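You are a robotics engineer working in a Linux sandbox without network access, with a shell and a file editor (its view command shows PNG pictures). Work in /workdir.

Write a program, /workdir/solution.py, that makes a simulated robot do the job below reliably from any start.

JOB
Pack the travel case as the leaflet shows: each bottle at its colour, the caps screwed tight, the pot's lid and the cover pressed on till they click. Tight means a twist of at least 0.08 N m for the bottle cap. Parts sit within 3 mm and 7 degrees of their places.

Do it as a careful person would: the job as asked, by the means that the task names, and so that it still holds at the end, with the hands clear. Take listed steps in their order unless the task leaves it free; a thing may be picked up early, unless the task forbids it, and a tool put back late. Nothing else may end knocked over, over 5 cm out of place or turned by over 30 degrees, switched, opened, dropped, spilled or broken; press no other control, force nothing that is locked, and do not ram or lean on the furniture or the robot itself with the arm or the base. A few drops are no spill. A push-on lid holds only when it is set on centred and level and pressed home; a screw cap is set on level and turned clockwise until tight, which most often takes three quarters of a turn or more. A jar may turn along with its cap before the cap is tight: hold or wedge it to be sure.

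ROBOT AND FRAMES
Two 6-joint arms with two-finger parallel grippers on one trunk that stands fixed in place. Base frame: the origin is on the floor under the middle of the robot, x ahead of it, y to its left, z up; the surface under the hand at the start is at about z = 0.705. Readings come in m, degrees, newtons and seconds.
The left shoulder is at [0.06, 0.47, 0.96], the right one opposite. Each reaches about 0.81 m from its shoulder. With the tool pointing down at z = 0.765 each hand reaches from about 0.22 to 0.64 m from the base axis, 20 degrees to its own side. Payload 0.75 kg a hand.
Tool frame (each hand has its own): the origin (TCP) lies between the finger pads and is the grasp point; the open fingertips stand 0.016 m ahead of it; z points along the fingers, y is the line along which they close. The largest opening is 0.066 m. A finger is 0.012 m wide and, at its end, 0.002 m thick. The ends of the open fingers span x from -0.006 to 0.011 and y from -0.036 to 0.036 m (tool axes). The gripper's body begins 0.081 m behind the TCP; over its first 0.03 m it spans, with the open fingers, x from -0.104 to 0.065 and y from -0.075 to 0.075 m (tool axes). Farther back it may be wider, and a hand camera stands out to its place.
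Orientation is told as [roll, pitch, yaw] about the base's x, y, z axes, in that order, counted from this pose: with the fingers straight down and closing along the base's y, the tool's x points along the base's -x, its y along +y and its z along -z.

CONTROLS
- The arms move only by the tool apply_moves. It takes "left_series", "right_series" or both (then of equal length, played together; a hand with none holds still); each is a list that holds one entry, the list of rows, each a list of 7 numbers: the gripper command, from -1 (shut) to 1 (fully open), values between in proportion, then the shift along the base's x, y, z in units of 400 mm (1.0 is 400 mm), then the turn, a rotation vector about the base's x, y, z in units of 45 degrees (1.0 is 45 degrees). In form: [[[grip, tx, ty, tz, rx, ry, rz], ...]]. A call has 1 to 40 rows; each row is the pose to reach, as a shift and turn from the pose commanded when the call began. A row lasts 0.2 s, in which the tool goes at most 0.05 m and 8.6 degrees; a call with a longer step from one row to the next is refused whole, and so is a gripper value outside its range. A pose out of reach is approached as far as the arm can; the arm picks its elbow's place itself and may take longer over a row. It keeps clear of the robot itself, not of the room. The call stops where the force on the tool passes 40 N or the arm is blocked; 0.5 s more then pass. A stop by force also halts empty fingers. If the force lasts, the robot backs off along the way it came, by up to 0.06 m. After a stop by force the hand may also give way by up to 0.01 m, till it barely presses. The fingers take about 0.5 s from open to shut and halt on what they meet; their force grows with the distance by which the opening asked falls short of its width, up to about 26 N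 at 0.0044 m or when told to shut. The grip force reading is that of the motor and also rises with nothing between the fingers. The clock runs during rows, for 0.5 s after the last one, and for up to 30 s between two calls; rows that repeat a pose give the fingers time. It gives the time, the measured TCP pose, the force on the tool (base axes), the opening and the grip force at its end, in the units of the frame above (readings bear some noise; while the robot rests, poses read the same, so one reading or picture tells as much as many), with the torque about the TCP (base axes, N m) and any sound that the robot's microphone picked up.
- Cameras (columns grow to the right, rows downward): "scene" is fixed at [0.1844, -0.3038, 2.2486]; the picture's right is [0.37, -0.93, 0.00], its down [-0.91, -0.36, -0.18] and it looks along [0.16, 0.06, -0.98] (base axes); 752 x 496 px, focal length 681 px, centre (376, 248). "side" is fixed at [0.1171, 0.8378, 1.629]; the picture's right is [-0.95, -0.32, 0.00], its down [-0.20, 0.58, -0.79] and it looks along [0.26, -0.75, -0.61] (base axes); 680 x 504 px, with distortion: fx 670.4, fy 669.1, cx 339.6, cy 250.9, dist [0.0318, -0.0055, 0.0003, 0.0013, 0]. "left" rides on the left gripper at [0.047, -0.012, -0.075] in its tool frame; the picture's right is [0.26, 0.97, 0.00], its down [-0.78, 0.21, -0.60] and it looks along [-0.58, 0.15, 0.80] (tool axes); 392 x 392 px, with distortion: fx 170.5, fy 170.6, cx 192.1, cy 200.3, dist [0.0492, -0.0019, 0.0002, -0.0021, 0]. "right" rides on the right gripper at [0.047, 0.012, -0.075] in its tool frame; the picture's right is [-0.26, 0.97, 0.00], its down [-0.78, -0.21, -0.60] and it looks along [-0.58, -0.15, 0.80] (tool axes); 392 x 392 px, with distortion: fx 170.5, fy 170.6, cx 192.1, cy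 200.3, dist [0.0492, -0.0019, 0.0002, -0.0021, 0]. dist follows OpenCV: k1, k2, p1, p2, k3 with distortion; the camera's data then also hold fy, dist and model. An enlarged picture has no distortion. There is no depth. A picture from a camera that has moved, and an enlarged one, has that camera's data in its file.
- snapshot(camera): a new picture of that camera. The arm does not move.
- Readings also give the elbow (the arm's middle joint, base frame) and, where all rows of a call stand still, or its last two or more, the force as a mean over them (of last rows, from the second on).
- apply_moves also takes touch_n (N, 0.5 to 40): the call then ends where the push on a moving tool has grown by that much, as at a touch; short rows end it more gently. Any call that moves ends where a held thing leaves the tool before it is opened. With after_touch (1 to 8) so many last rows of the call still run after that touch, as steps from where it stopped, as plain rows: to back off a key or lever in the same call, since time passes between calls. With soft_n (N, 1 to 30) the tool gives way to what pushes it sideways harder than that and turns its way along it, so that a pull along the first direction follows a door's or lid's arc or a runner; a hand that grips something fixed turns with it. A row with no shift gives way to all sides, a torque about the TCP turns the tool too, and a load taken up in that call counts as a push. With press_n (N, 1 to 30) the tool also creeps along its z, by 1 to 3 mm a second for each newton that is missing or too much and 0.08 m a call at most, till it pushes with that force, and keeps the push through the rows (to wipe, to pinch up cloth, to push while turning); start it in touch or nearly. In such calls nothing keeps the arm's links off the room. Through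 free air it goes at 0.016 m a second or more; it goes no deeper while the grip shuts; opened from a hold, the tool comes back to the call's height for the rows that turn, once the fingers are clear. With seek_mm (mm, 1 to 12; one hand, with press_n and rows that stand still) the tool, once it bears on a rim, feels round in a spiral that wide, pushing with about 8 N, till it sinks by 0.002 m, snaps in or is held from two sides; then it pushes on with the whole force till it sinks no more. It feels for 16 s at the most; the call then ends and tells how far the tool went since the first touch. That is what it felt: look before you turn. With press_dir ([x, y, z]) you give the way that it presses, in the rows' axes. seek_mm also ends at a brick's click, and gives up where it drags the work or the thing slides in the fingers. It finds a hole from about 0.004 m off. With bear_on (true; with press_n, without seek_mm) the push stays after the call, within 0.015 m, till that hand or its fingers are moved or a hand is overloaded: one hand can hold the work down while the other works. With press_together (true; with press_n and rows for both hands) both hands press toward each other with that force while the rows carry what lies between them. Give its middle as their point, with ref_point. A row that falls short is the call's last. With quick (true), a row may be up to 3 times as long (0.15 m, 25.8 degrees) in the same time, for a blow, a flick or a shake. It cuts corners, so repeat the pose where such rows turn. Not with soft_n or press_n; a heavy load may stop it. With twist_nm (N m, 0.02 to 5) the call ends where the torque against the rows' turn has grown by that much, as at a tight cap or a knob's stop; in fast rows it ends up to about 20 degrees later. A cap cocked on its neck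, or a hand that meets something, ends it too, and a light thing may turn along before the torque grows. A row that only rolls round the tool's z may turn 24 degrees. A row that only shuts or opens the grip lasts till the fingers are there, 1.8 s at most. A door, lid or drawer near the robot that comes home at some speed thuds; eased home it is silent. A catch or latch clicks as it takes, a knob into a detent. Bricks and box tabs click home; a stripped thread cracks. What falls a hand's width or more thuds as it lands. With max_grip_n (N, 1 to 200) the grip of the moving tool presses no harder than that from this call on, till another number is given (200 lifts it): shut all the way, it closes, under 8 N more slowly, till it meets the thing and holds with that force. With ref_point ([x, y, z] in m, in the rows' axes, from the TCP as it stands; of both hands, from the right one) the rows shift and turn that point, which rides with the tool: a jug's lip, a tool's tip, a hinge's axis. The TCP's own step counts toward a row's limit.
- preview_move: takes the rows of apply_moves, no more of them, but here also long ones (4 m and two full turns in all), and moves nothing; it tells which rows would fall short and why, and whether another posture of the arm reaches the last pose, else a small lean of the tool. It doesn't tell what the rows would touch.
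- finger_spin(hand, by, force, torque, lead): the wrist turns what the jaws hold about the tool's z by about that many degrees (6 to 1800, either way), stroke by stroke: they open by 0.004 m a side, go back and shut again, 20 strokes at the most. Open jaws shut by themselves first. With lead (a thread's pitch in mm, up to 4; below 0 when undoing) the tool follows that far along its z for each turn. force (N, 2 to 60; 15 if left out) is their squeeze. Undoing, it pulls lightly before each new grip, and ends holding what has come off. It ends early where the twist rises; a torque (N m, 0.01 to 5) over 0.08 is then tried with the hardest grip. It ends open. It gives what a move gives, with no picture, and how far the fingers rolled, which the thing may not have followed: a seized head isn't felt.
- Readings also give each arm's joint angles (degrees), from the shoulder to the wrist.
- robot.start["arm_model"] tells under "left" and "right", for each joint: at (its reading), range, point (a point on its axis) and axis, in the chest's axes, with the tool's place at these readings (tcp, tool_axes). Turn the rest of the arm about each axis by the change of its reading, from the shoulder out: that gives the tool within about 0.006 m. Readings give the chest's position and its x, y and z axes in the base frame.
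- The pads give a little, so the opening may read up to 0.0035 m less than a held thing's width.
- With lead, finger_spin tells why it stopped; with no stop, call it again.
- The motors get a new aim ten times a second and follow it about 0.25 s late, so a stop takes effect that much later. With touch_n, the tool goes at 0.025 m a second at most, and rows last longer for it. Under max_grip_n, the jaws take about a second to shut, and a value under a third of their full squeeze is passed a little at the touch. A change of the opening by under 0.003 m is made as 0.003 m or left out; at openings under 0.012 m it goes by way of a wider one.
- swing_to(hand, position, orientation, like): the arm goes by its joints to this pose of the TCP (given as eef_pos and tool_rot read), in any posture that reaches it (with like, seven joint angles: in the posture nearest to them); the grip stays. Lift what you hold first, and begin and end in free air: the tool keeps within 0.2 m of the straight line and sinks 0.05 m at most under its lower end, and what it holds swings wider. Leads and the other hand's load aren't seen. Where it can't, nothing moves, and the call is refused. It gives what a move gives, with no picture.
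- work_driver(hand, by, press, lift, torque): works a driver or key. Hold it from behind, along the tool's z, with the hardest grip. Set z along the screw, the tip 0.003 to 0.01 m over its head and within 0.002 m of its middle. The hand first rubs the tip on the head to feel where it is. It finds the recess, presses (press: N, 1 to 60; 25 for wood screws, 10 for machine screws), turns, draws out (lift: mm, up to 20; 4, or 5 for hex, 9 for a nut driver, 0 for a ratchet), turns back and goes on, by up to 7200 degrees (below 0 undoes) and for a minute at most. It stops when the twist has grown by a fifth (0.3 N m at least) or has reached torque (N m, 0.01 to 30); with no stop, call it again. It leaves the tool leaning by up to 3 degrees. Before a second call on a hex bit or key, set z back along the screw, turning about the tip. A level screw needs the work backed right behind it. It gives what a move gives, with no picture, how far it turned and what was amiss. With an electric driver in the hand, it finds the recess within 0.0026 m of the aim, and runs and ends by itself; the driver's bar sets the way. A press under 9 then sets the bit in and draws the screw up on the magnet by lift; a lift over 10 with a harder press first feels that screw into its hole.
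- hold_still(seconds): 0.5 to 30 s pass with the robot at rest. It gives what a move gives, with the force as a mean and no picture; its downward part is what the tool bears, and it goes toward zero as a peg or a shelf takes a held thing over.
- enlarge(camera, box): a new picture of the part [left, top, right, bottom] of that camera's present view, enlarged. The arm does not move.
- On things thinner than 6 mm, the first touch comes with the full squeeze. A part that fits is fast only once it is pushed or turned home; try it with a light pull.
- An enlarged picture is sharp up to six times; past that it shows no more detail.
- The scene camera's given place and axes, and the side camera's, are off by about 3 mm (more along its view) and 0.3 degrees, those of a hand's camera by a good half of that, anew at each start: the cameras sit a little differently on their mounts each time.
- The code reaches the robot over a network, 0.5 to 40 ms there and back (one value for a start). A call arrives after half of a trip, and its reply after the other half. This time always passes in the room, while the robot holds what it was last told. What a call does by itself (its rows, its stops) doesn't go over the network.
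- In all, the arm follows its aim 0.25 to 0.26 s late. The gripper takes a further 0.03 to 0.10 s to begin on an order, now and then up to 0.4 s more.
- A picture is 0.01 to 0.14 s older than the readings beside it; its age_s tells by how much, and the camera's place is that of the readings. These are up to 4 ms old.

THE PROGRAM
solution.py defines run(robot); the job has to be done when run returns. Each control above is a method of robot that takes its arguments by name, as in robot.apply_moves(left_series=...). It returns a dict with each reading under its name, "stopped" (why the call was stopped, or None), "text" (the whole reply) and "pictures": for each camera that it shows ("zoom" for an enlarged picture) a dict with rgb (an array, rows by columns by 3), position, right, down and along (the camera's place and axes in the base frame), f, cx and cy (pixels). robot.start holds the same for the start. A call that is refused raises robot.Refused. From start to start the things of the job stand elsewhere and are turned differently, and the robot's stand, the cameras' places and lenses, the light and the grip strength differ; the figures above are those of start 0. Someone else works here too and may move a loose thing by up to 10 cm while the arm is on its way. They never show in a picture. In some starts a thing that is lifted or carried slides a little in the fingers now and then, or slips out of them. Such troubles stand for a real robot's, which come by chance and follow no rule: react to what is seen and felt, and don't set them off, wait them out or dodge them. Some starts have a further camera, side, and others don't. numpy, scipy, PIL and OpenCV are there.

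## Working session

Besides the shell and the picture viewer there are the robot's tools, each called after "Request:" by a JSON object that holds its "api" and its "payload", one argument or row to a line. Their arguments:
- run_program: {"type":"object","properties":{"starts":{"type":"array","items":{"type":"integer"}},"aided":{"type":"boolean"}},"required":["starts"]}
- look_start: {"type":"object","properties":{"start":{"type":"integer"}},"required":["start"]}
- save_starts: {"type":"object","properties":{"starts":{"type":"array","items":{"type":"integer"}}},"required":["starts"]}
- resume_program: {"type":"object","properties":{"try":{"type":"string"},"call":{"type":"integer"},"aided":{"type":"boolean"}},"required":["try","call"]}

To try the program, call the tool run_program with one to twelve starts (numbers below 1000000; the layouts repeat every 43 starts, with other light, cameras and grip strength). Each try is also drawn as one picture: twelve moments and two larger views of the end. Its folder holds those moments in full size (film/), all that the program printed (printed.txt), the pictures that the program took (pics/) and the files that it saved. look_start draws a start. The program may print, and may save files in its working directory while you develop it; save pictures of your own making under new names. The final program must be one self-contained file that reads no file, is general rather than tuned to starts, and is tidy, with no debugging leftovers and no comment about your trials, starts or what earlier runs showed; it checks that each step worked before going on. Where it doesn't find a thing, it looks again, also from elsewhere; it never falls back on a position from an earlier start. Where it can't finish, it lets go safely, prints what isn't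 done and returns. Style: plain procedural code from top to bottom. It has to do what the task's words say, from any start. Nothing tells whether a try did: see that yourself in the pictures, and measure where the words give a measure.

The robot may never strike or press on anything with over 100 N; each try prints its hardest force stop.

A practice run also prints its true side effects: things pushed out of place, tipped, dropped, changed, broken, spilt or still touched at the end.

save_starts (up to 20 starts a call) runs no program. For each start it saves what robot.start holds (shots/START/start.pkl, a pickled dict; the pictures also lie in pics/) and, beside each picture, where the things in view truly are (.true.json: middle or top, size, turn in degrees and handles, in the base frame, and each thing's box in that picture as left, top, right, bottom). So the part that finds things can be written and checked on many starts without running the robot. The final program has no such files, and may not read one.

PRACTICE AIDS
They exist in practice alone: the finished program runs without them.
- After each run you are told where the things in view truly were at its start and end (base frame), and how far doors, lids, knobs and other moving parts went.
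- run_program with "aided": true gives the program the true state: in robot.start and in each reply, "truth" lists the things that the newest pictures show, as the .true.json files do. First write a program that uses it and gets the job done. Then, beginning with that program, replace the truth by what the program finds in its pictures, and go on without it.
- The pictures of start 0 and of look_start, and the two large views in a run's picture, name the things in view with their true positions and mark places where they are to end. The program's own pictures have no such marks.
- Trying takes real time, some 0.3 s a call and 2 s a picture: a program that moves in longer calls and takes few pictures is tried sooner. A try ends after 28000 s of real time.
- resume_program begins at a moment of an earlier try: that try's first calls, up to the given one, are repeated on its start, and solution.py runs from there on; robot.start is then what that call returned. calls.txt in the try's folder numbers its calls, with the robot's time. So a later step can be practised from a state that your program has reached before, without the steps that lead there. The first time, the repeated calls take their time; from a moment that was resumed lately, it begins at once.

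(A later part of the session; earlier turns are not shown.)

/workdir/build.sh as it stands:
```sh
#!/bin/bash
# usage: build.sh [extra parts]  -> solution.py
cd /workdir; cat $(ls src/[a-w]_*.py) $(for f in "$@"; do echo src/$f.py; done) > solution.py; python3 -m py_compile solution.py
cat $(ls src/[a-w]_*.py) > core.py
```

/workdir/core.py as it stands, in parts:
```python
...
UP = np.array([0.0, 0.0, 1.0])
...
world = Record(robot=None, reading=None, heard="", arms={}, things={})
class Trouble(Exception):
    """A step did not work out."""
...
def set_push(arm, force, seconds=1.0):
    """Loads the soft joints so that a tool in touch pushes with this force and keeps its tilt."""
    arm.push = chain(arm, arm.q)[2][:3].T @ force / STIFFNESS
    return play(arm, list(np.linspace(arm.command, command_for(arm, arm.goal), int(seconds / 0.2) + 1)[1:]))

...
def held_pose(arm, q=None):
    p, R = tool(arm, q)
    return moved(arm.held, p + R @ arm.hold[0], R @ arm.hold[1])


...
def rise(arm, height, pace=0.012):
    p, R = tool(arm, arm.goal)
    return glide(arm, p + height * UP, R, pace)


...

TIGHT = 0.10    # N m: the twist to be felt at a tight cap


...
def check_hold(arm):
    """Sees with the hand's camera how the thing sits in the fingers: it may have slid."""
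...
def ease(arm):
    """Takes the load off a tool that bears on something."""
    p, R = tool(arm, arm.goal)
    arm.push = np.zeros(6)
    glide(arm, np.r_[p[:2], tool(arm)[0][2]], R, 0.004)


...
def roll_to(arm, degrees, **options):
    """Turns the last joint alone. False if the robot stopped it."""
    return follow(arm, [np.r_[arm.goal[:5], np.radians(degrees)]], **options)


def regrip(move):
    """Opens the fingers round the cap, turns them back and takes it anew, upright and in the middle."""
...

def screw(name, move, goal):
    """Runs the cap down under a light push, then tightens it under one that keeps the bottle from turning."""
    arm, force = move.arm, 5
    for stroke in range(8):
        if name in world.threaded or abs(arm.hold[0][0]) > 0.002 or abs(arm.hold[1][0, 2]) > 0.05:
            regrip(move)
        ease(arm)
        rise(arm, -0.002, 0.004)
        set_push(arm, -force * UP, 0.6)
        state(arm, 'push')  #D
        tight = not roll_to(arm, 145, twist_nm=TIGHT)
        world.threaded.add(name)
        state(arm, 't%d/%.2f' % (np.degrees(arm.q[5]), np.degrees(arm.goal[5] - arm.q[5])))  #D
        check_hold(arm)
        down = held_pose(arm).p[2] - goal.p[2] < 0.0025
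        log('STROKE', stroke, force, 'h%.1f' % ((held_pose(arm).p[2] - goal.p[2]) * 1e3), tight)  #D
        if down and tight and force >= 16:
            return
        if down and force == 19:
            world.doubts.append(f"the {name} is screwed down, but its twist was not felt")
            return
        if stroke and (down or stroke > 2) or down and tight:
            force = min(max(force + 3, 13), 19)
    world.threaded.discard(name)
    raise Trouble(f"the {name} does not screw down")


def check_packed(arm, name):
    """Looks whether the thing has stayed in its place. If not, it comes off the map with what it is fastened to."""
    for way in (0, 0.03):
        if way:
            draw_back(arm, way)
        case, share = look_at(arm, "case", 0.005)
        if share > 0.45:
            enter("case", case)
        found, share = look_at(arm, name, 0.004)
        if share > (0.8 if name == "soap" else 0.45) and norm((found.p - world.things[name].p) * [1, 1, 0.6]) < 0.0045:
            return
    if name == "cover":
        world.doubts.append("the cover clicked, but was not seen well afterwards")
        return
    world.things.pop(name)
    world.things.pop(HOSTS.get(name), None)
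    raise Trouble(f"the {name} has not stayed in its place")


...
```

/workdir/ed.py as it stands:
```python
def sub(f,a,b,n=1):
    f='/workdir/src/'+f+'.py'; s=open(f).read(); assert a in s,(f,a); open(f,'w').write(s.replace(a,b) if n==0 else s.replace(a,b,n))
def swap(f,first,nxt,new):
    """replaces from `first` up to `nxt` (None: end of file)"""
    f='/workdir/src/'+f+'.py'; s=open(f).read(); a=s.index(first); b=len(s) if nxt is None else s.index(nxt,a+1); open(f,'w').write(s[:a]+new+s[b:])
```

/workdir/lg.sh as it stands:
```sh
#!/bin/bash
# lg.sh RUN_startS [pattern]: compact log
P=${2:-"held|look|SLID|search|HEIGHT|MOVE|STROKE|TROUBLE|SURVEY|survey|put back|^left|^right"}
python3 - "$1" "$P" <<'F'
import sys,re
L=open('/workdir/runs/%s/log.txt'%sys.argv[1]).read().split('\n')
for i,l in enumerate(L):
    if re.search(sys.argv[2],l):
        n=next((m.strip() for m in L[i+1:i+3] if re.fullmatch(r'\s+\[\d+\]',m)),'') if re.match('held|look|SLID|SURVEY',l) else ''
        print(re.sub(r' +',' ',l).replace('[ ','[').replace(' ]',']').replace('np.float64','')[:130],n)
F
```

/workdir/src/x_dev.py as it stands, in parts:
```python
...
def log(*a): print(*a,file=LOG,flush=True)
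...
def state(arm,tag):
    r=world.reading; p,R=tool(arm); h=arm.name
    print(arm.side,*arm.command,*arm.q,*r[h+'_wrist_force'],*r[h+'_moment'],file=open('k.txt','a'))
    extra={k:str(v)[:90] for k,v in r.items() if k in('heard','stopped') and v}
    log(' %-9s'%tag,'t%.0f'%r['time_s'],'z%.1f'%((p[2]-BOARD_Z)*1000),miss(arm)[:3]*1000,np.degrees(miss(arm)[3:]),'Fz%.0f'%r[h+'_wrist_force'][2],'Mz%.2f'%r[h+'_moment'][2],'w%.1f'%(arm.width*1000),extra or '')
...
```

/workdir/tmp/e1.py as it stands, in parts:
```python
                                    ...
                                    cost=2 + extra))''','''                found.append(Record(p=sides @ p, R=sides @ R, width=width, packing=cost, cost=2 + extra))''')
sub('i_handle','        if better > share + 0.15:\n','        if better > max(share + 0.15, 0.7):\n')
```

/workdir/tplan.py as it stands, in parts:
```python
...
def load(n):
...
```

```bash
cd /workdir && ./lg.sh 038_start97 '.' | grep -v '^ *\[[0-9]*\] *$' | grep -v "^held" | cut -c1-130 | head -70
```

```text
 push t756 z99.2 [0.2 -1.4 -2.] [-0.3 0.3 -0.2] Fz14 Mz0.01 w24.0  
 t144/0.10 t764 z96.7 [1. -1.4 0.6] [0. -0.1 -0.2] Fz8 Mz0.05 w24.0  
STROKE 0 5 h3.8 False 
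 back t781 z100.6 [0.1 1.5 -0.2] [0.3 -0.4 0.1] Fz-4 Mz-0.05 w31.0  
 shut t783 z101.0 [-0.2 1.7 -0.6] [0.4 -0.3 -0.] Fz1 Mz0.00 w24.0  
 push t785 z100.2 [-0. 2.1 -1.2] [0.1 -0.3 0.2] Fz11 Mz0.01 w24.0  
 t145/-0.10 t797 z97.5 [0.6 3. 1.5] [0.6 -0.5 0.3] Fz4 Mz0.02 w24.0  
STROKE 1 5 h1.4 False 
 back t813 z98.7 [0.7 0.7 -0.5] [0.2 -0.3 -0.1] Fz-4 Mz0.00 w31.0  
 shut t815 z99.3 [-0.1 0.6 -1.] [0.2 -0.1 -0.1] Fz-0 Mz-0.01 w24.0  
 push t818 z98.0 [0.4 -0.5 -0.7] [-0.1 -0.1 0.2] Fz19 Mz0.02 w24.0  
 t8/0.00 t825 z96.3 [0. 0. 0.] [0. 0. 0.] Fz-1 Mz-0.02 w23.8 {'stopped': 'stopped in row 23 (right hand): the torque grew by the a
STROKE 2 13 h0.2 True 
 back t835 z96.7 [-0. -0.1 0.5] [-0.4 0.4 -0.3] Fz-5 Mz0.03 w30.7  
 shut t836 z99.8 [-0.3 -0.8 -2.6] [-0.5 0.2 -0.1] Fz-6 Mz0.03 w24.0  
 push t839 z96.4 [0.9 0.2 1.4] [-0.5 -0.1 0.] Fz18 Mz-0.03 w24.0  
 t-130/0.00 t840 z95.8 [0. 0. 0.] [0. 0. 0.] Fz-1 Mz-0.03 w24.0 {'stopped': 'stopped in row 4 (right hand): the torque grew by the
STROKE 3 16 h0.5 True 
TROUBLE injected 
 open t843 z96.0 [-0.1 -0.1 -0.2] [-0. 0. -0.4] Fz1 Mz-0.02 w33.0  
look green cap [-0.6 -1.6 0.2] [0. -0. 0.] 0.98 [8]
 survey cover 0.83 [2.5 1.3 -1.] 
SURVEY [] [9]
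PLAN cap 6.8 [('r', 0, 41, -3)] 21 0.0 
MOVE green cap right True 
look green cap [-0.3 -2.1 0.1] [0. -0. 0.] 1.00 [10]
 at t876 z96.5 [0.1 -0.4 0.4] [0.1 -0.1 0.] Fz-5 Mz-0.01 w43.0  
 shut t877 z98.1 [-0.5 -0.9 -1.2] [-0. 0. 0.2] Fz0 Mz0.04 w24.0  
 lifted t877 z98.1 [-0.5 -0.9 -1.2] [-0. 0. 0.2] Fz0 Mz0.04 w24.0  
STATE inserted green cap 627 
 back t891 z98.5 [-0.2 -0. -0.1] [0.3 0. -0.2] Fz-5 Mz-0.02 w31.0  
 shut t892 z99.6 [-0.2 -0.4 -1.2] [0.2 0.1 -0.2] Fz0 Mz0.04 w23.8  
 push t895 z98.6 [-0.2 -0.5 -1.] [0.1 0.2 -0.2] Fz13 Mz0.02 w23.8  
 t144/0.20 t912 z98.4 [1.1 -0.3 -0.8] [0.1 -0. -0.3] Fz13 Mz0.09 w23.8  
STROKE 0 5 h0.0 False 
 back t924 z98.9 [0.5 0.2 0.2] [0.1 0. 0.] Fz4 Mz-0.02 w30.7  
 shut t926 z97.7 [0.6 0.5 1.4] [-0. 0.1 0.1] Fz10 Mz0.03 w24.0  
 push t928 z97.5 [0.3 0. -1.8] [-0.2 0.3 0.] Fz16 Mz-0.04 w24.0  
 t144/0.40 t942 z97.4 [0.7 0.6 -1.7] [0. 0.1 -0.5] Fz10 Mz0.06 w24.0  
STROKE 1 5 h0.2 False 
 back t957 z99.0 [0.5 0.4 0.9] [-0.3 0.2 -0.1] Fz-2 Mz0.01 w31.0  
 shut t958 z100.9 [0.6 0.3 -1.] [-0.1 0.1 -0.1] Fz-3 Mz-0.02 w24.0  
 push t961 z96.4 [1. 0.8 2.5] [-0.1 0.1 -0.1] Fz20 Mz0.05 w24.5  
 t144/0.30 t977 z90.1 [1.5 2.1 8.8] [0.1 -0.3 -0.2] Fz11 Mz0.10 w23.2  
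SLID [-0.9 -0.1 -7.9] [-0.2 0.9 -0.1] 0.98 [17]
STROKE 2 13 h0.2 False 
 back t995 z98.6 [0.1 -0.5 -1.4] [-0.1 -0.1 0.4] Fz-4 Mz0.02 w31.2  
 shut t997 z99.6 [0. -1.1 -2.5] [-0.1 0. 0.4] Fz1 Mz-0.01 w24.0  
 push t999 z97.8 [0.9 0.1 -0.2] [0.2 -0. 0.4] Fz19 Mz0.03 w24.0  
 t40/0.00 t1010 z94.5 [0. 0. 0.] [0. 0. 0.] Fz0 Mz0.03 w24.0 {'stopped': 'stopped in row 28 (right hand): the torque grew by the a
STROKE 3 16 h-1.2 True 
 open t1013 z95.1 [0.2 0.1 -0.6] [0.1 -0.1 -0.1] Fz-0 Mz-0.01 w33.0  
look green cap [0.4 0.9 0.1] [-0. -0. -0.] 1.00 [20]
look case [-1.8 -2.8 0.] [-0. -0. -1.1] 0.81 [21]
look green cap [-0.5 0.1 0.1] [-0. -0. 0.] 1.00 [22]
```

```bash
cd /workdir && cat tang.py; python3 tang.py 034 2>&1 | tail -40 | cut -c1-200
```

```text
import json,sys,re,numpy as np
for run in sys.argv[1:]:
    L=open(f'runs/{run}/log.txt').read().split('\n'); last=None; out=run
    def rel(n,col):
        t=json.load(open(f'runs/{run}/t%03d.json'%n))
        b=[x for x in t if x['name']==col+' travel bottle']
        if not b: return None
        b=b[0]; c=min((x for x in t if x['name']=='bottle cap'),key=lambda x:np.linalg.norm(np.array(x['centre'])-b['centre']-np.array([0,0,.04])))
        return c['yaw']-b['yaw'],b['yaw'],np.array(b['centre'][:2])*1e3
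    for l in L:
        m=re.fullmatch(r'\s+\[(\d+)\]',l)
        if m: last=int(m[1])
        m=re.match(r' push .*Fz(-?\d+) Mz(\S+)',l)
        if m: f0,m0=int(m[1]),float(m[2])
        m=re.match(r' t(-?\d+)/(-?[\d.]+) .*Fz(-?\d+) Mz(\S+)',l)
        if m: q6,lag,f1,m1=int(m[1]),float(m[2]),int(m[3]),float(m[4])
        if l.startswith('HEIGHT') and ' cap' in l: col=l.split()[1]; prev=rel(last,col); tot=0; out+='\n  '+col[:2]
        if l.startswith('STROKE'):
            r=rel(last,col)
            if r and prev:
                d=(prev[0]-r[0]+20)%360-20; tot+=d
                if int(l.split()[1])>=2: out+=' | %sN %.0f b%.0f F%d/%d M%.2f lag%.1f%s'%(l.split()[2],tot,(prev[1]-r[1]+20)%360-20,f0,f1,m1,lag,' T%d'%q6 if 'True' in l else '')
            prev=r
    print(out)
Traceback (most recent call last):
  File "/workdir/tang.py", line 3, in <module>
    L=open(f'runs/{run}/log.txt').read().split('\n'); last=None; out=run
      ~~~~^^^^^^^^^^^^^^^^^^^^^^^
FileNotFoundError: [Errno 2] No such file or directory: 'runs/034/log.txt'
```

```bash
cd /workdir && python3 tang.py $(ls runs | grep -E '^034_') 2>&1 | cut -c1-220
```

```text
034_start45
  pi | 13N 709 b117 F19/3 M-0.09 lag0.0 T108 | 16N 710 b20 F20/3 M-0.02 lag0.0 T-113
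  ye | 13N 705 b74 F20/14 M0.14 lag0.5 | 16N 713 b286 F22/18 M0.15 lag0.5 | 19N 713 b24 F20/4 M-0.09 lag0.0 T-109
  gr | 13N 707 b78 F17/19 M0.17 lag0.6 | 16N 707 b13 F19/3 M-0.02 lag0.0 T-132
034_start47
  pi
  pi | 13N 708 b10 F17/5 M-0.02 lag0.0 T14 | 16N 708 b86 F17/4 M-0.06 lag0.0 T-50
  ye | 13N 706 b136 F12/15 M0.14 lag0.3 | 16N 710 b9 F17/3 M0.02 lag0.0 T-134
  gr | 13N 705 b141 F16/12 M0.10 lag0.6 | 16N 709 b4 F16/4 M0.02 lag0.0 T-137
034_start49
  pi | 13N 710 b146 F18/18 M0.07 lag0.4 | 16N 712 b277 F21/21 M0.15 lag0.9 | 19N 715 b267 F24/19 M0.08 lag1.1
  ye | 13N 710 b103 F19/15 M0.05 lag0.7 | 16N 714 b291 F24/22 M0.15 lag0.6 | 19N 721 b284 F25/19 M0.15 lag0.9
  gr | 13N 710 b111 F22/19 M0.06 lag0.6 | 16N 718 b273 F25/19 M0.16 lag0.9 | 19N 720 b266 F24/20 M0.09 lag0.2
034_start52
  pi | 13N 706 b32 F17/2 M-0.06 lag0.0 T12 | 16N 709 b5 F18/2 M-0.02 lag0.0 T-140
  ye | 13N 708 b5 F18/3 M-0.07 lag0.0 T-8 | 16N 708 b4 F17/2 M-0.07 lag0.0 T-141
  gr | 13N 710 b30 F16/-1 M0.00 lag0.0 T21 | 16N 713 b66 F21/2 M-0.08 lag0.0 T-77
034_start59
  pi | 13N 710 b167 F16/16 M0.10 lag0.5 | 16N 711 b279 F19/15 M0.01 lag0.4 | 19N 718 b289 F21/21 M0.09 lag0.1
  ye | 13N 708 b157 F19/15 M0.07 lag0.8 | 16N 711 b285 F16/18 M0.07 lag0.7 | 19N 720 b289 F20/17 M0.08 lag0.9
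  gr | 13N 709 b145 F16/17 M0.10 lag0.8 | 16N 713 b21 F21/3 M-0.04 lag0.0 T-125
034_start61
  pi | 13N 710 b15 F18/1 M-0.04 lag0.0 T19 | 16N 712 b158 F20/0 M-0.05 lag0.0 T13
  ye | 5N 701 b106 F13/5 M0.13 lag0.4 | 13N 711 b279 F19/20 M0.02 lag0.6 | 16N 715 b268 F19/19 M0.14 lag0.6 | 19N 720 b290 F24/20 M0.13 lag0.9
  gr | 5N 701 b108 F15/8 M0.04 lag0.5 | 13N 710 b286 F18/19 M0.10 lag0.7 | 16N 711 b283 F22/18 M0.13 lag0.8 | 19N 720 b286 F28/18 M0.09 lag1.0
034_start62
  pi | 5N 706 b148 F13/11 M0.06 lag0.3 | 13N 711 b292 F17/12 M0.13 lag0.7
  ye | 13N 708 b96 F17/10 M0.09 lag0.5 | 16N 710 b23 F17/3 M-0.02 lag0.0 T-124
  pi | 13N 0 b282 F16/9 M0.07 lag0.4 | 16N 3 b37 F19/2 M-0.05 lag0.0 T-105
  gr | 13N 710 b115 F17/12 M0.11 lag0.3 | 16N 710 b66 F18/2 M-0.03 lag0.0 T-81
034_start66
  pi | 13N 705 b136 F14/14 M0.16 lag0.4 | 16N 709 b258 F16/14 M0.14 lag0.1 | 19N 709 b19 F17/2 M-0.04 lag0.0 T-115
  ye | 13N 707 b155 F16/11 M0.10 lag0.5 | 16N 718 b287 F16/17 M0.12 lag0.4 | 19N 718 b33 F17/3 M-0.03 lag0.0 T-96
  gr | 13N 709 b88 F13/12 M0.09 lag0.3 | 16N 711 b293 F15/13 M0.15 lag0.5 | 19N 711 b4 F17/1 M-0.07 lag0.0 T-107
034_start67
  pi | 13N 710 b140 F17/14 M0.15 lag0.2 | 16N 716 b4 F19/4 M-0.02 lag0.0 T-140
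  ye | 13N 707 b72 F20/2 M-0.04 lag0.0 T107 | 16N 710 b3 F20/2 M-0.07 lag0.0 T-130
  gr | 13N 709 b107 F18/20 M0.17 lag0.4 | 16N 713 b14 F19/4 M0.00 lag0.0 T-132
034_start68
  pi
  pi | 13N 709 b45 F18/2 M-0.04 lag0.0 T42 | 16N 711 b162 F18/6 M-0.08 lag0.0 T15
  ye | 13N 708 b157 F18/16 M0.12 lag0.5 | 16N 713 b14 F23/3 M-0.04 lag0.0 T-132
  gr | 13N 710 b78 F17/4 M-0.07 lag0.0 T61 | 16N 714 b141 F23/5 M-0.09 lag0.0 T-4
034_start69
  pi | 13N 713 b155 F18/16 M0.05 lag0.3 | 16N 721 b283 F24/18 M0.09 lag0.3 | 19N 720 b285 F23/20 M0.07 lag0.3
  ye | 13N 714 b94 F20/18 M0.13 lag0.2 | 16N 721 b155 F22/4 M-0.09 lag0.0 T35
  gr | 13N 712 b101 F20/20 M0.15 lag0.6 | 16N 719 b275 F25/17 M0.05 lag0.3 | 19N 720 b45 F24/2 M-0.04 lag0.0 T-81
034_start70
  pi | 13N 708 b14 F16/3 M-0.05 lag0.0 T4 | 16N 709 b17 F18/3 M-0.03 lag0.0 T-128
  ye | 13N 708 b52 F16/-1 M-0.04 lag0.0 T44 | 16N 710 b17 F18/-1 M-0.01 lag0.0 T-115
  gr | 13N 708 b100 F16/10 M0.10 lag0.4 | 16N 711 b292 F19/19 M0.15 lag1.1 | 19N 710 b296 F17/20 M0.14 lag0.8
```

```bash
cd /workdir && python3 - <<'E'
import json,glob
t=json.load(open(sorted(glob.glob('runs/034_start45/t*.json'))[-1]))
for x in t:
    if 'cap' in x['name'] or 'pink' in x['name']: print(x)
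E
ls runs/034_start45 | grep -v -E '^[vdt][0-9]|state_'; tail -5 runs/034_start45/calls.txt | cut -c1-200; python3 tang.py $(ls runs | grep -E '^033_') 2>&1 | cut -c1-200
```

```text
{'name': 'pink travel bottle', 'centre': [0.4, -0.175, 0.756], 'size': [0.032, 0.032, 0.078], 'yaw': 116.0, 'tilt': 0, 'foot_top_z': [0.717, 0.795]}
{'name': 'bottle cap', 'centre': [0.418, -0.103, 0.792], 'size': [0.025, 0.025, 0.018], 'yaw': 127.0, 'tilt': 0, 'foot_top_z': [0.783, 0.801]}
{'name': 'bottle cap', 'centre': [0.4, -0.175, 0.792], 'size': [0.025, 0.025, 0.018], 'yaw': 100.0, 'tilt': 0, 'foot_top_z': [0.783, 0.801]}
{'name': 'bottle cap', 'centre': [0.408, -0.139, 0.792], 'size': [0.025, 0.025, 0.018], 'yaw': 128.0, 'tilt': 0, 'foot_top_z': [0.783, 0.801]}
calls.txt
film
film.png
k.txt
log.txt
pics
printed.txt
solution.py
1951 2197.8 s apply_moves
1952 2198.5 s apply_moves
1953 2199.3 s apply_moves
1954 2200.0 s apply_moves
1955 2200.7 s apply_moves
033_start44
  pi | 13N 709 b11 F17/4 M-0.05 lag0.0 T10 | 16N 710 b91 F19/5 M-0.06 lag0.0 T-42
  ye | 13N 705 b101 F18/13 M0.11 lag0.4 | 16N 710 b11 F21/2 M-0.03 lag0.0 T-133
  gr | 13N 708 b67 F18/3 M-0.05 lag0.0 T108 | 16N 710 b16 F20/3 M-0.05 lag0.0 T-124
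033_start45
033_start47
  pi | 13N 706 b145 F17/15 M0.15 lag0.7 | 16N 711 b289 F18/15 M0.14 lag0.6 | 19N 711 b143 F18/4 M-0.06 lag0.0 T24
  ye | 13N 708 b141 F17/16 M0.12 lag0.4 | 16N 708 b4 F17/2 M-0.08 lag0.0 T-122
  gr
  gr
  gr
  gr
  gr
  gr
  gr
  gr
  gr
  gr
  gr
  gr
  gr
033_start49
  pi
  pi | 13N 712 b138 F22/21 M0.10 lag0.6 | 16N 714 b69 F23/3 M0.01 lag0.0 T-76
  ye | 13N 710 b105 F20/16 M0.11 lag0.5 | 16N 720 b64 F25/3 M0.01 lag0.0 T-77
  gr | 13N 709 b107 F18/16 M0.14 lag0.5 | 16N 713 b278 F22/17 M0.06 lag0.8 | 19N 720 b288 F23/21 M0.09 lag1.0
033_start53
  pi | 13N 708 b139 F15/14 M0.09 lag0.9 | 16N 713 b289 F21/17 M0.10 lag0.8 | 19N 713 b-9 F20/0 M-0.08 lag0.0 T-136
  ye | 13N 706 b146 F17/13 M0.06 lag1.1 | 16N 708 b31 F19/3 M-0.05 lag0.0 T-104
  gr | 13N 708 b141 F18/12 M0.13 lag0.6 | 16N 710 b37 F18/4 M0.00 lag0.0 T-103
033_start54
  pi | 13N 710 b139 F18/20 M0.08 lag0.7 | 16N 721 b264 F24/21 M0.09 lag0.5 | 19N 721 b4 F24/0 M0.00 lag0.0 T-145
  ye | 13N 710 b85 F17/18 M0.09 lag0.5 | 16N 713 b54 F17/4 M-0.02 lag0.0 T-94
  gr | 13N 708 b153 F19/15 M0.10 lag0.2 | 16N 709 b19 F22/2 M-0.03 lag0.0 T-129
033_start58
  pi | 13N 708 b146 F18/16 M0.12 lag1.0 | 16N 713 b66 F22/-1 M0.00 lag0.0 T-79
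  ye | 13N 708 b114 F16/14 M0.07 lag1.0 | 16N 713 b87 F21/1 M0.00 lag0.0 T-57
  gr | 13N 709 b118 F19/18 M0.08 lag0.7 | 16N 713 b277 F20/14 M0.08 lag0.5 | 19N 721 b281 F20/19 M0.11 lag0.6
033_start60
  pi | 13N 709 b125 F21/15 M0.11 lag0.8 | 16N 710 b17 F21/1 M-0.05 lag0.0 T-132
  ye | 13N 710 b12 F17/-1 M-0.04 lag0.0 T11 | 16N 710 b9 F22/1 M-0.01 lag0.0 T-130
  gr | 13N 712 b9 F20/0 M0.00 lag0.0 T-1 | 16N 712 b15 F19/0 M-0.02 lag0.0 T-135
033_start64
  pi | 13N 709 b16 F16/4 M-0.06 lag0.0 T18 | 16N 710 b135 F16/5 M-0.03 lag0.0 T-13
  ye | 13N 709 b3 F16/4 M-0.01 lag0.0 T12 | 16N 712 b14 F22/5 M-0.05 lag0.0 T-131
  gr | 13N 710 b5 F19/4 M-0.09 lag0.0 T10 | 16N 710 b9 F21/3 M-0.05 lag0.0 T-140
033_start66
  pi | 13N 705 b117 F14/0 M0.02 lag0.0 T106 | 16N 708 b300 F17/2 M0.00 lag0.0 T-129
  ye
  ye | 13N 708 b157 F16/10 M0.11 lag0.7 | 16N 710 b13 F16/1 M-0.01 lag0.0 T-122
  gr | 13N 710 b159 F16/1 M-0.01 lag0.0 T134 | 16N 710 b7 F17/0 M-0.06 lag0.0 T-130
033_start71
  pi | 13N 709 b152 F18/14 M0.09 lag0.8 | 16N 713 b289 F18/20 M0.10 lag0.6 | 19N 714 b16 F23/2 M-0.05 lag0.0 T-130
  ye | 13N 711 b162 F17/15 M0.13 lag0.8 | 16N 711 b24 F21/3 M-0.09 lag0.0 T-127
  gr | 13N 709 b13 F18/2 M-0.04 lag0.0 T0 | 16N 717 b41 F20/2 M-0.09 lag0.0 T-101
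033_start72
  pi | 5N 702 b156 F12/9 M0.02 lag0.4 | 13N 709 b288 F20/16 M0.09 lag0.5 | 16N 714 b279 F23/18 M0.13 lag1.0 | 19N 714 b6 F23/3 M-0.03 lag0.0 T-144
  ye | 13N 709 b105 F18/17 M0.14 lag0.9 | 16N 720 b283 F23/20 M0.14 lag0.7 | 19N 720 b293 F21/21 M0.16 lag0.6
  gr | 13N 713 b109 F19/17 M0.13 lag0.8 | 16N 713 b290 F18/17 M0.15 lag1.0 | 19N 714 b291 F17/22 M0.18 lag0.8
```

```bash
cd /workdir && python3 - <<'E'
from ed import *
swap('i_handle','def screw(name, move, goal):','def check_packed','''def screw(name, move, goal):
    """Runs the cap down under a light push, then tightens it under ones that keep the bottle from turning."""
    arm, stage, felt = move.arm, 0, False
    for stroke in range(9):
        if name in world.threaded or abs(arm.hold[0][0]) > 0.002 or abs(arm.hold[1][0, 2]) > 0.05:
            regrip(move)
        force, twist = STROKES[stage]
        ease(arm)
        rise(arm, -0.002, 0.004)
        set_push(arm, -force * UP, 0.6)
        state(arm, 'push')  #D
        tight = not roll_to(arm, 145, twist_nm=twist)
        world.threaded.add(name)
        state(arm, 't%d/%.2f' % (np.degrees(arm.q[5]), np.degrees(arm.goal[5] - arm.q[5])))  #D
        check_hold(arm)
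        down = held_pose(arm).p[2] - goal.p[2] < 0.0025
        log('STROKE', stroke, force, 'h%.1f' % ((held_pose(arm).p[2] - goal.p[2]) * 1e3), tight)  #D
        felt = felt or down and tight
        if down and stage == len(STROKES) - 1:
            if not felt:
                world.doubts.append(f"the {name} is screwed down, but its twist was not felt")
            return
        if stroke and (down or stroke > 2) or down and tight:
            stage = min(stage + 1, len(STROKES) - 1)
    world.threaded.discard(name)
    raise Trouble(f"the {name} does not screw down")


''')
sub('i_handle','''TIGHT = 0.10    # N m: the twist to be felt at a tight cap
''','''STROKES = (5, 0.10), (13, 0.10), (16, 0.10), (20, 0.12)    # push on a cap (N) and the twist that ends the turn (N m)
''')
E
grep -n "TIGHT" src/*.py; ./build.sh x_dev; for f in runs/03[3457]_start*/log.txt; do awk -v F=$f '/^SLID/{s=1} /^STROKE/{n[$3]++; if(s)k[$3]++; s=0} /^ push/{s=0} END{for(i in n) print i,n[i],k[i]+0}' $f; done | awk '{n[$1]+=$2;k[$1]+=$3} END{for(i in n) print i,n[i],k[i]}'
```

```text
5 285 0
13 139 9
16 138 20
19 40 16
```

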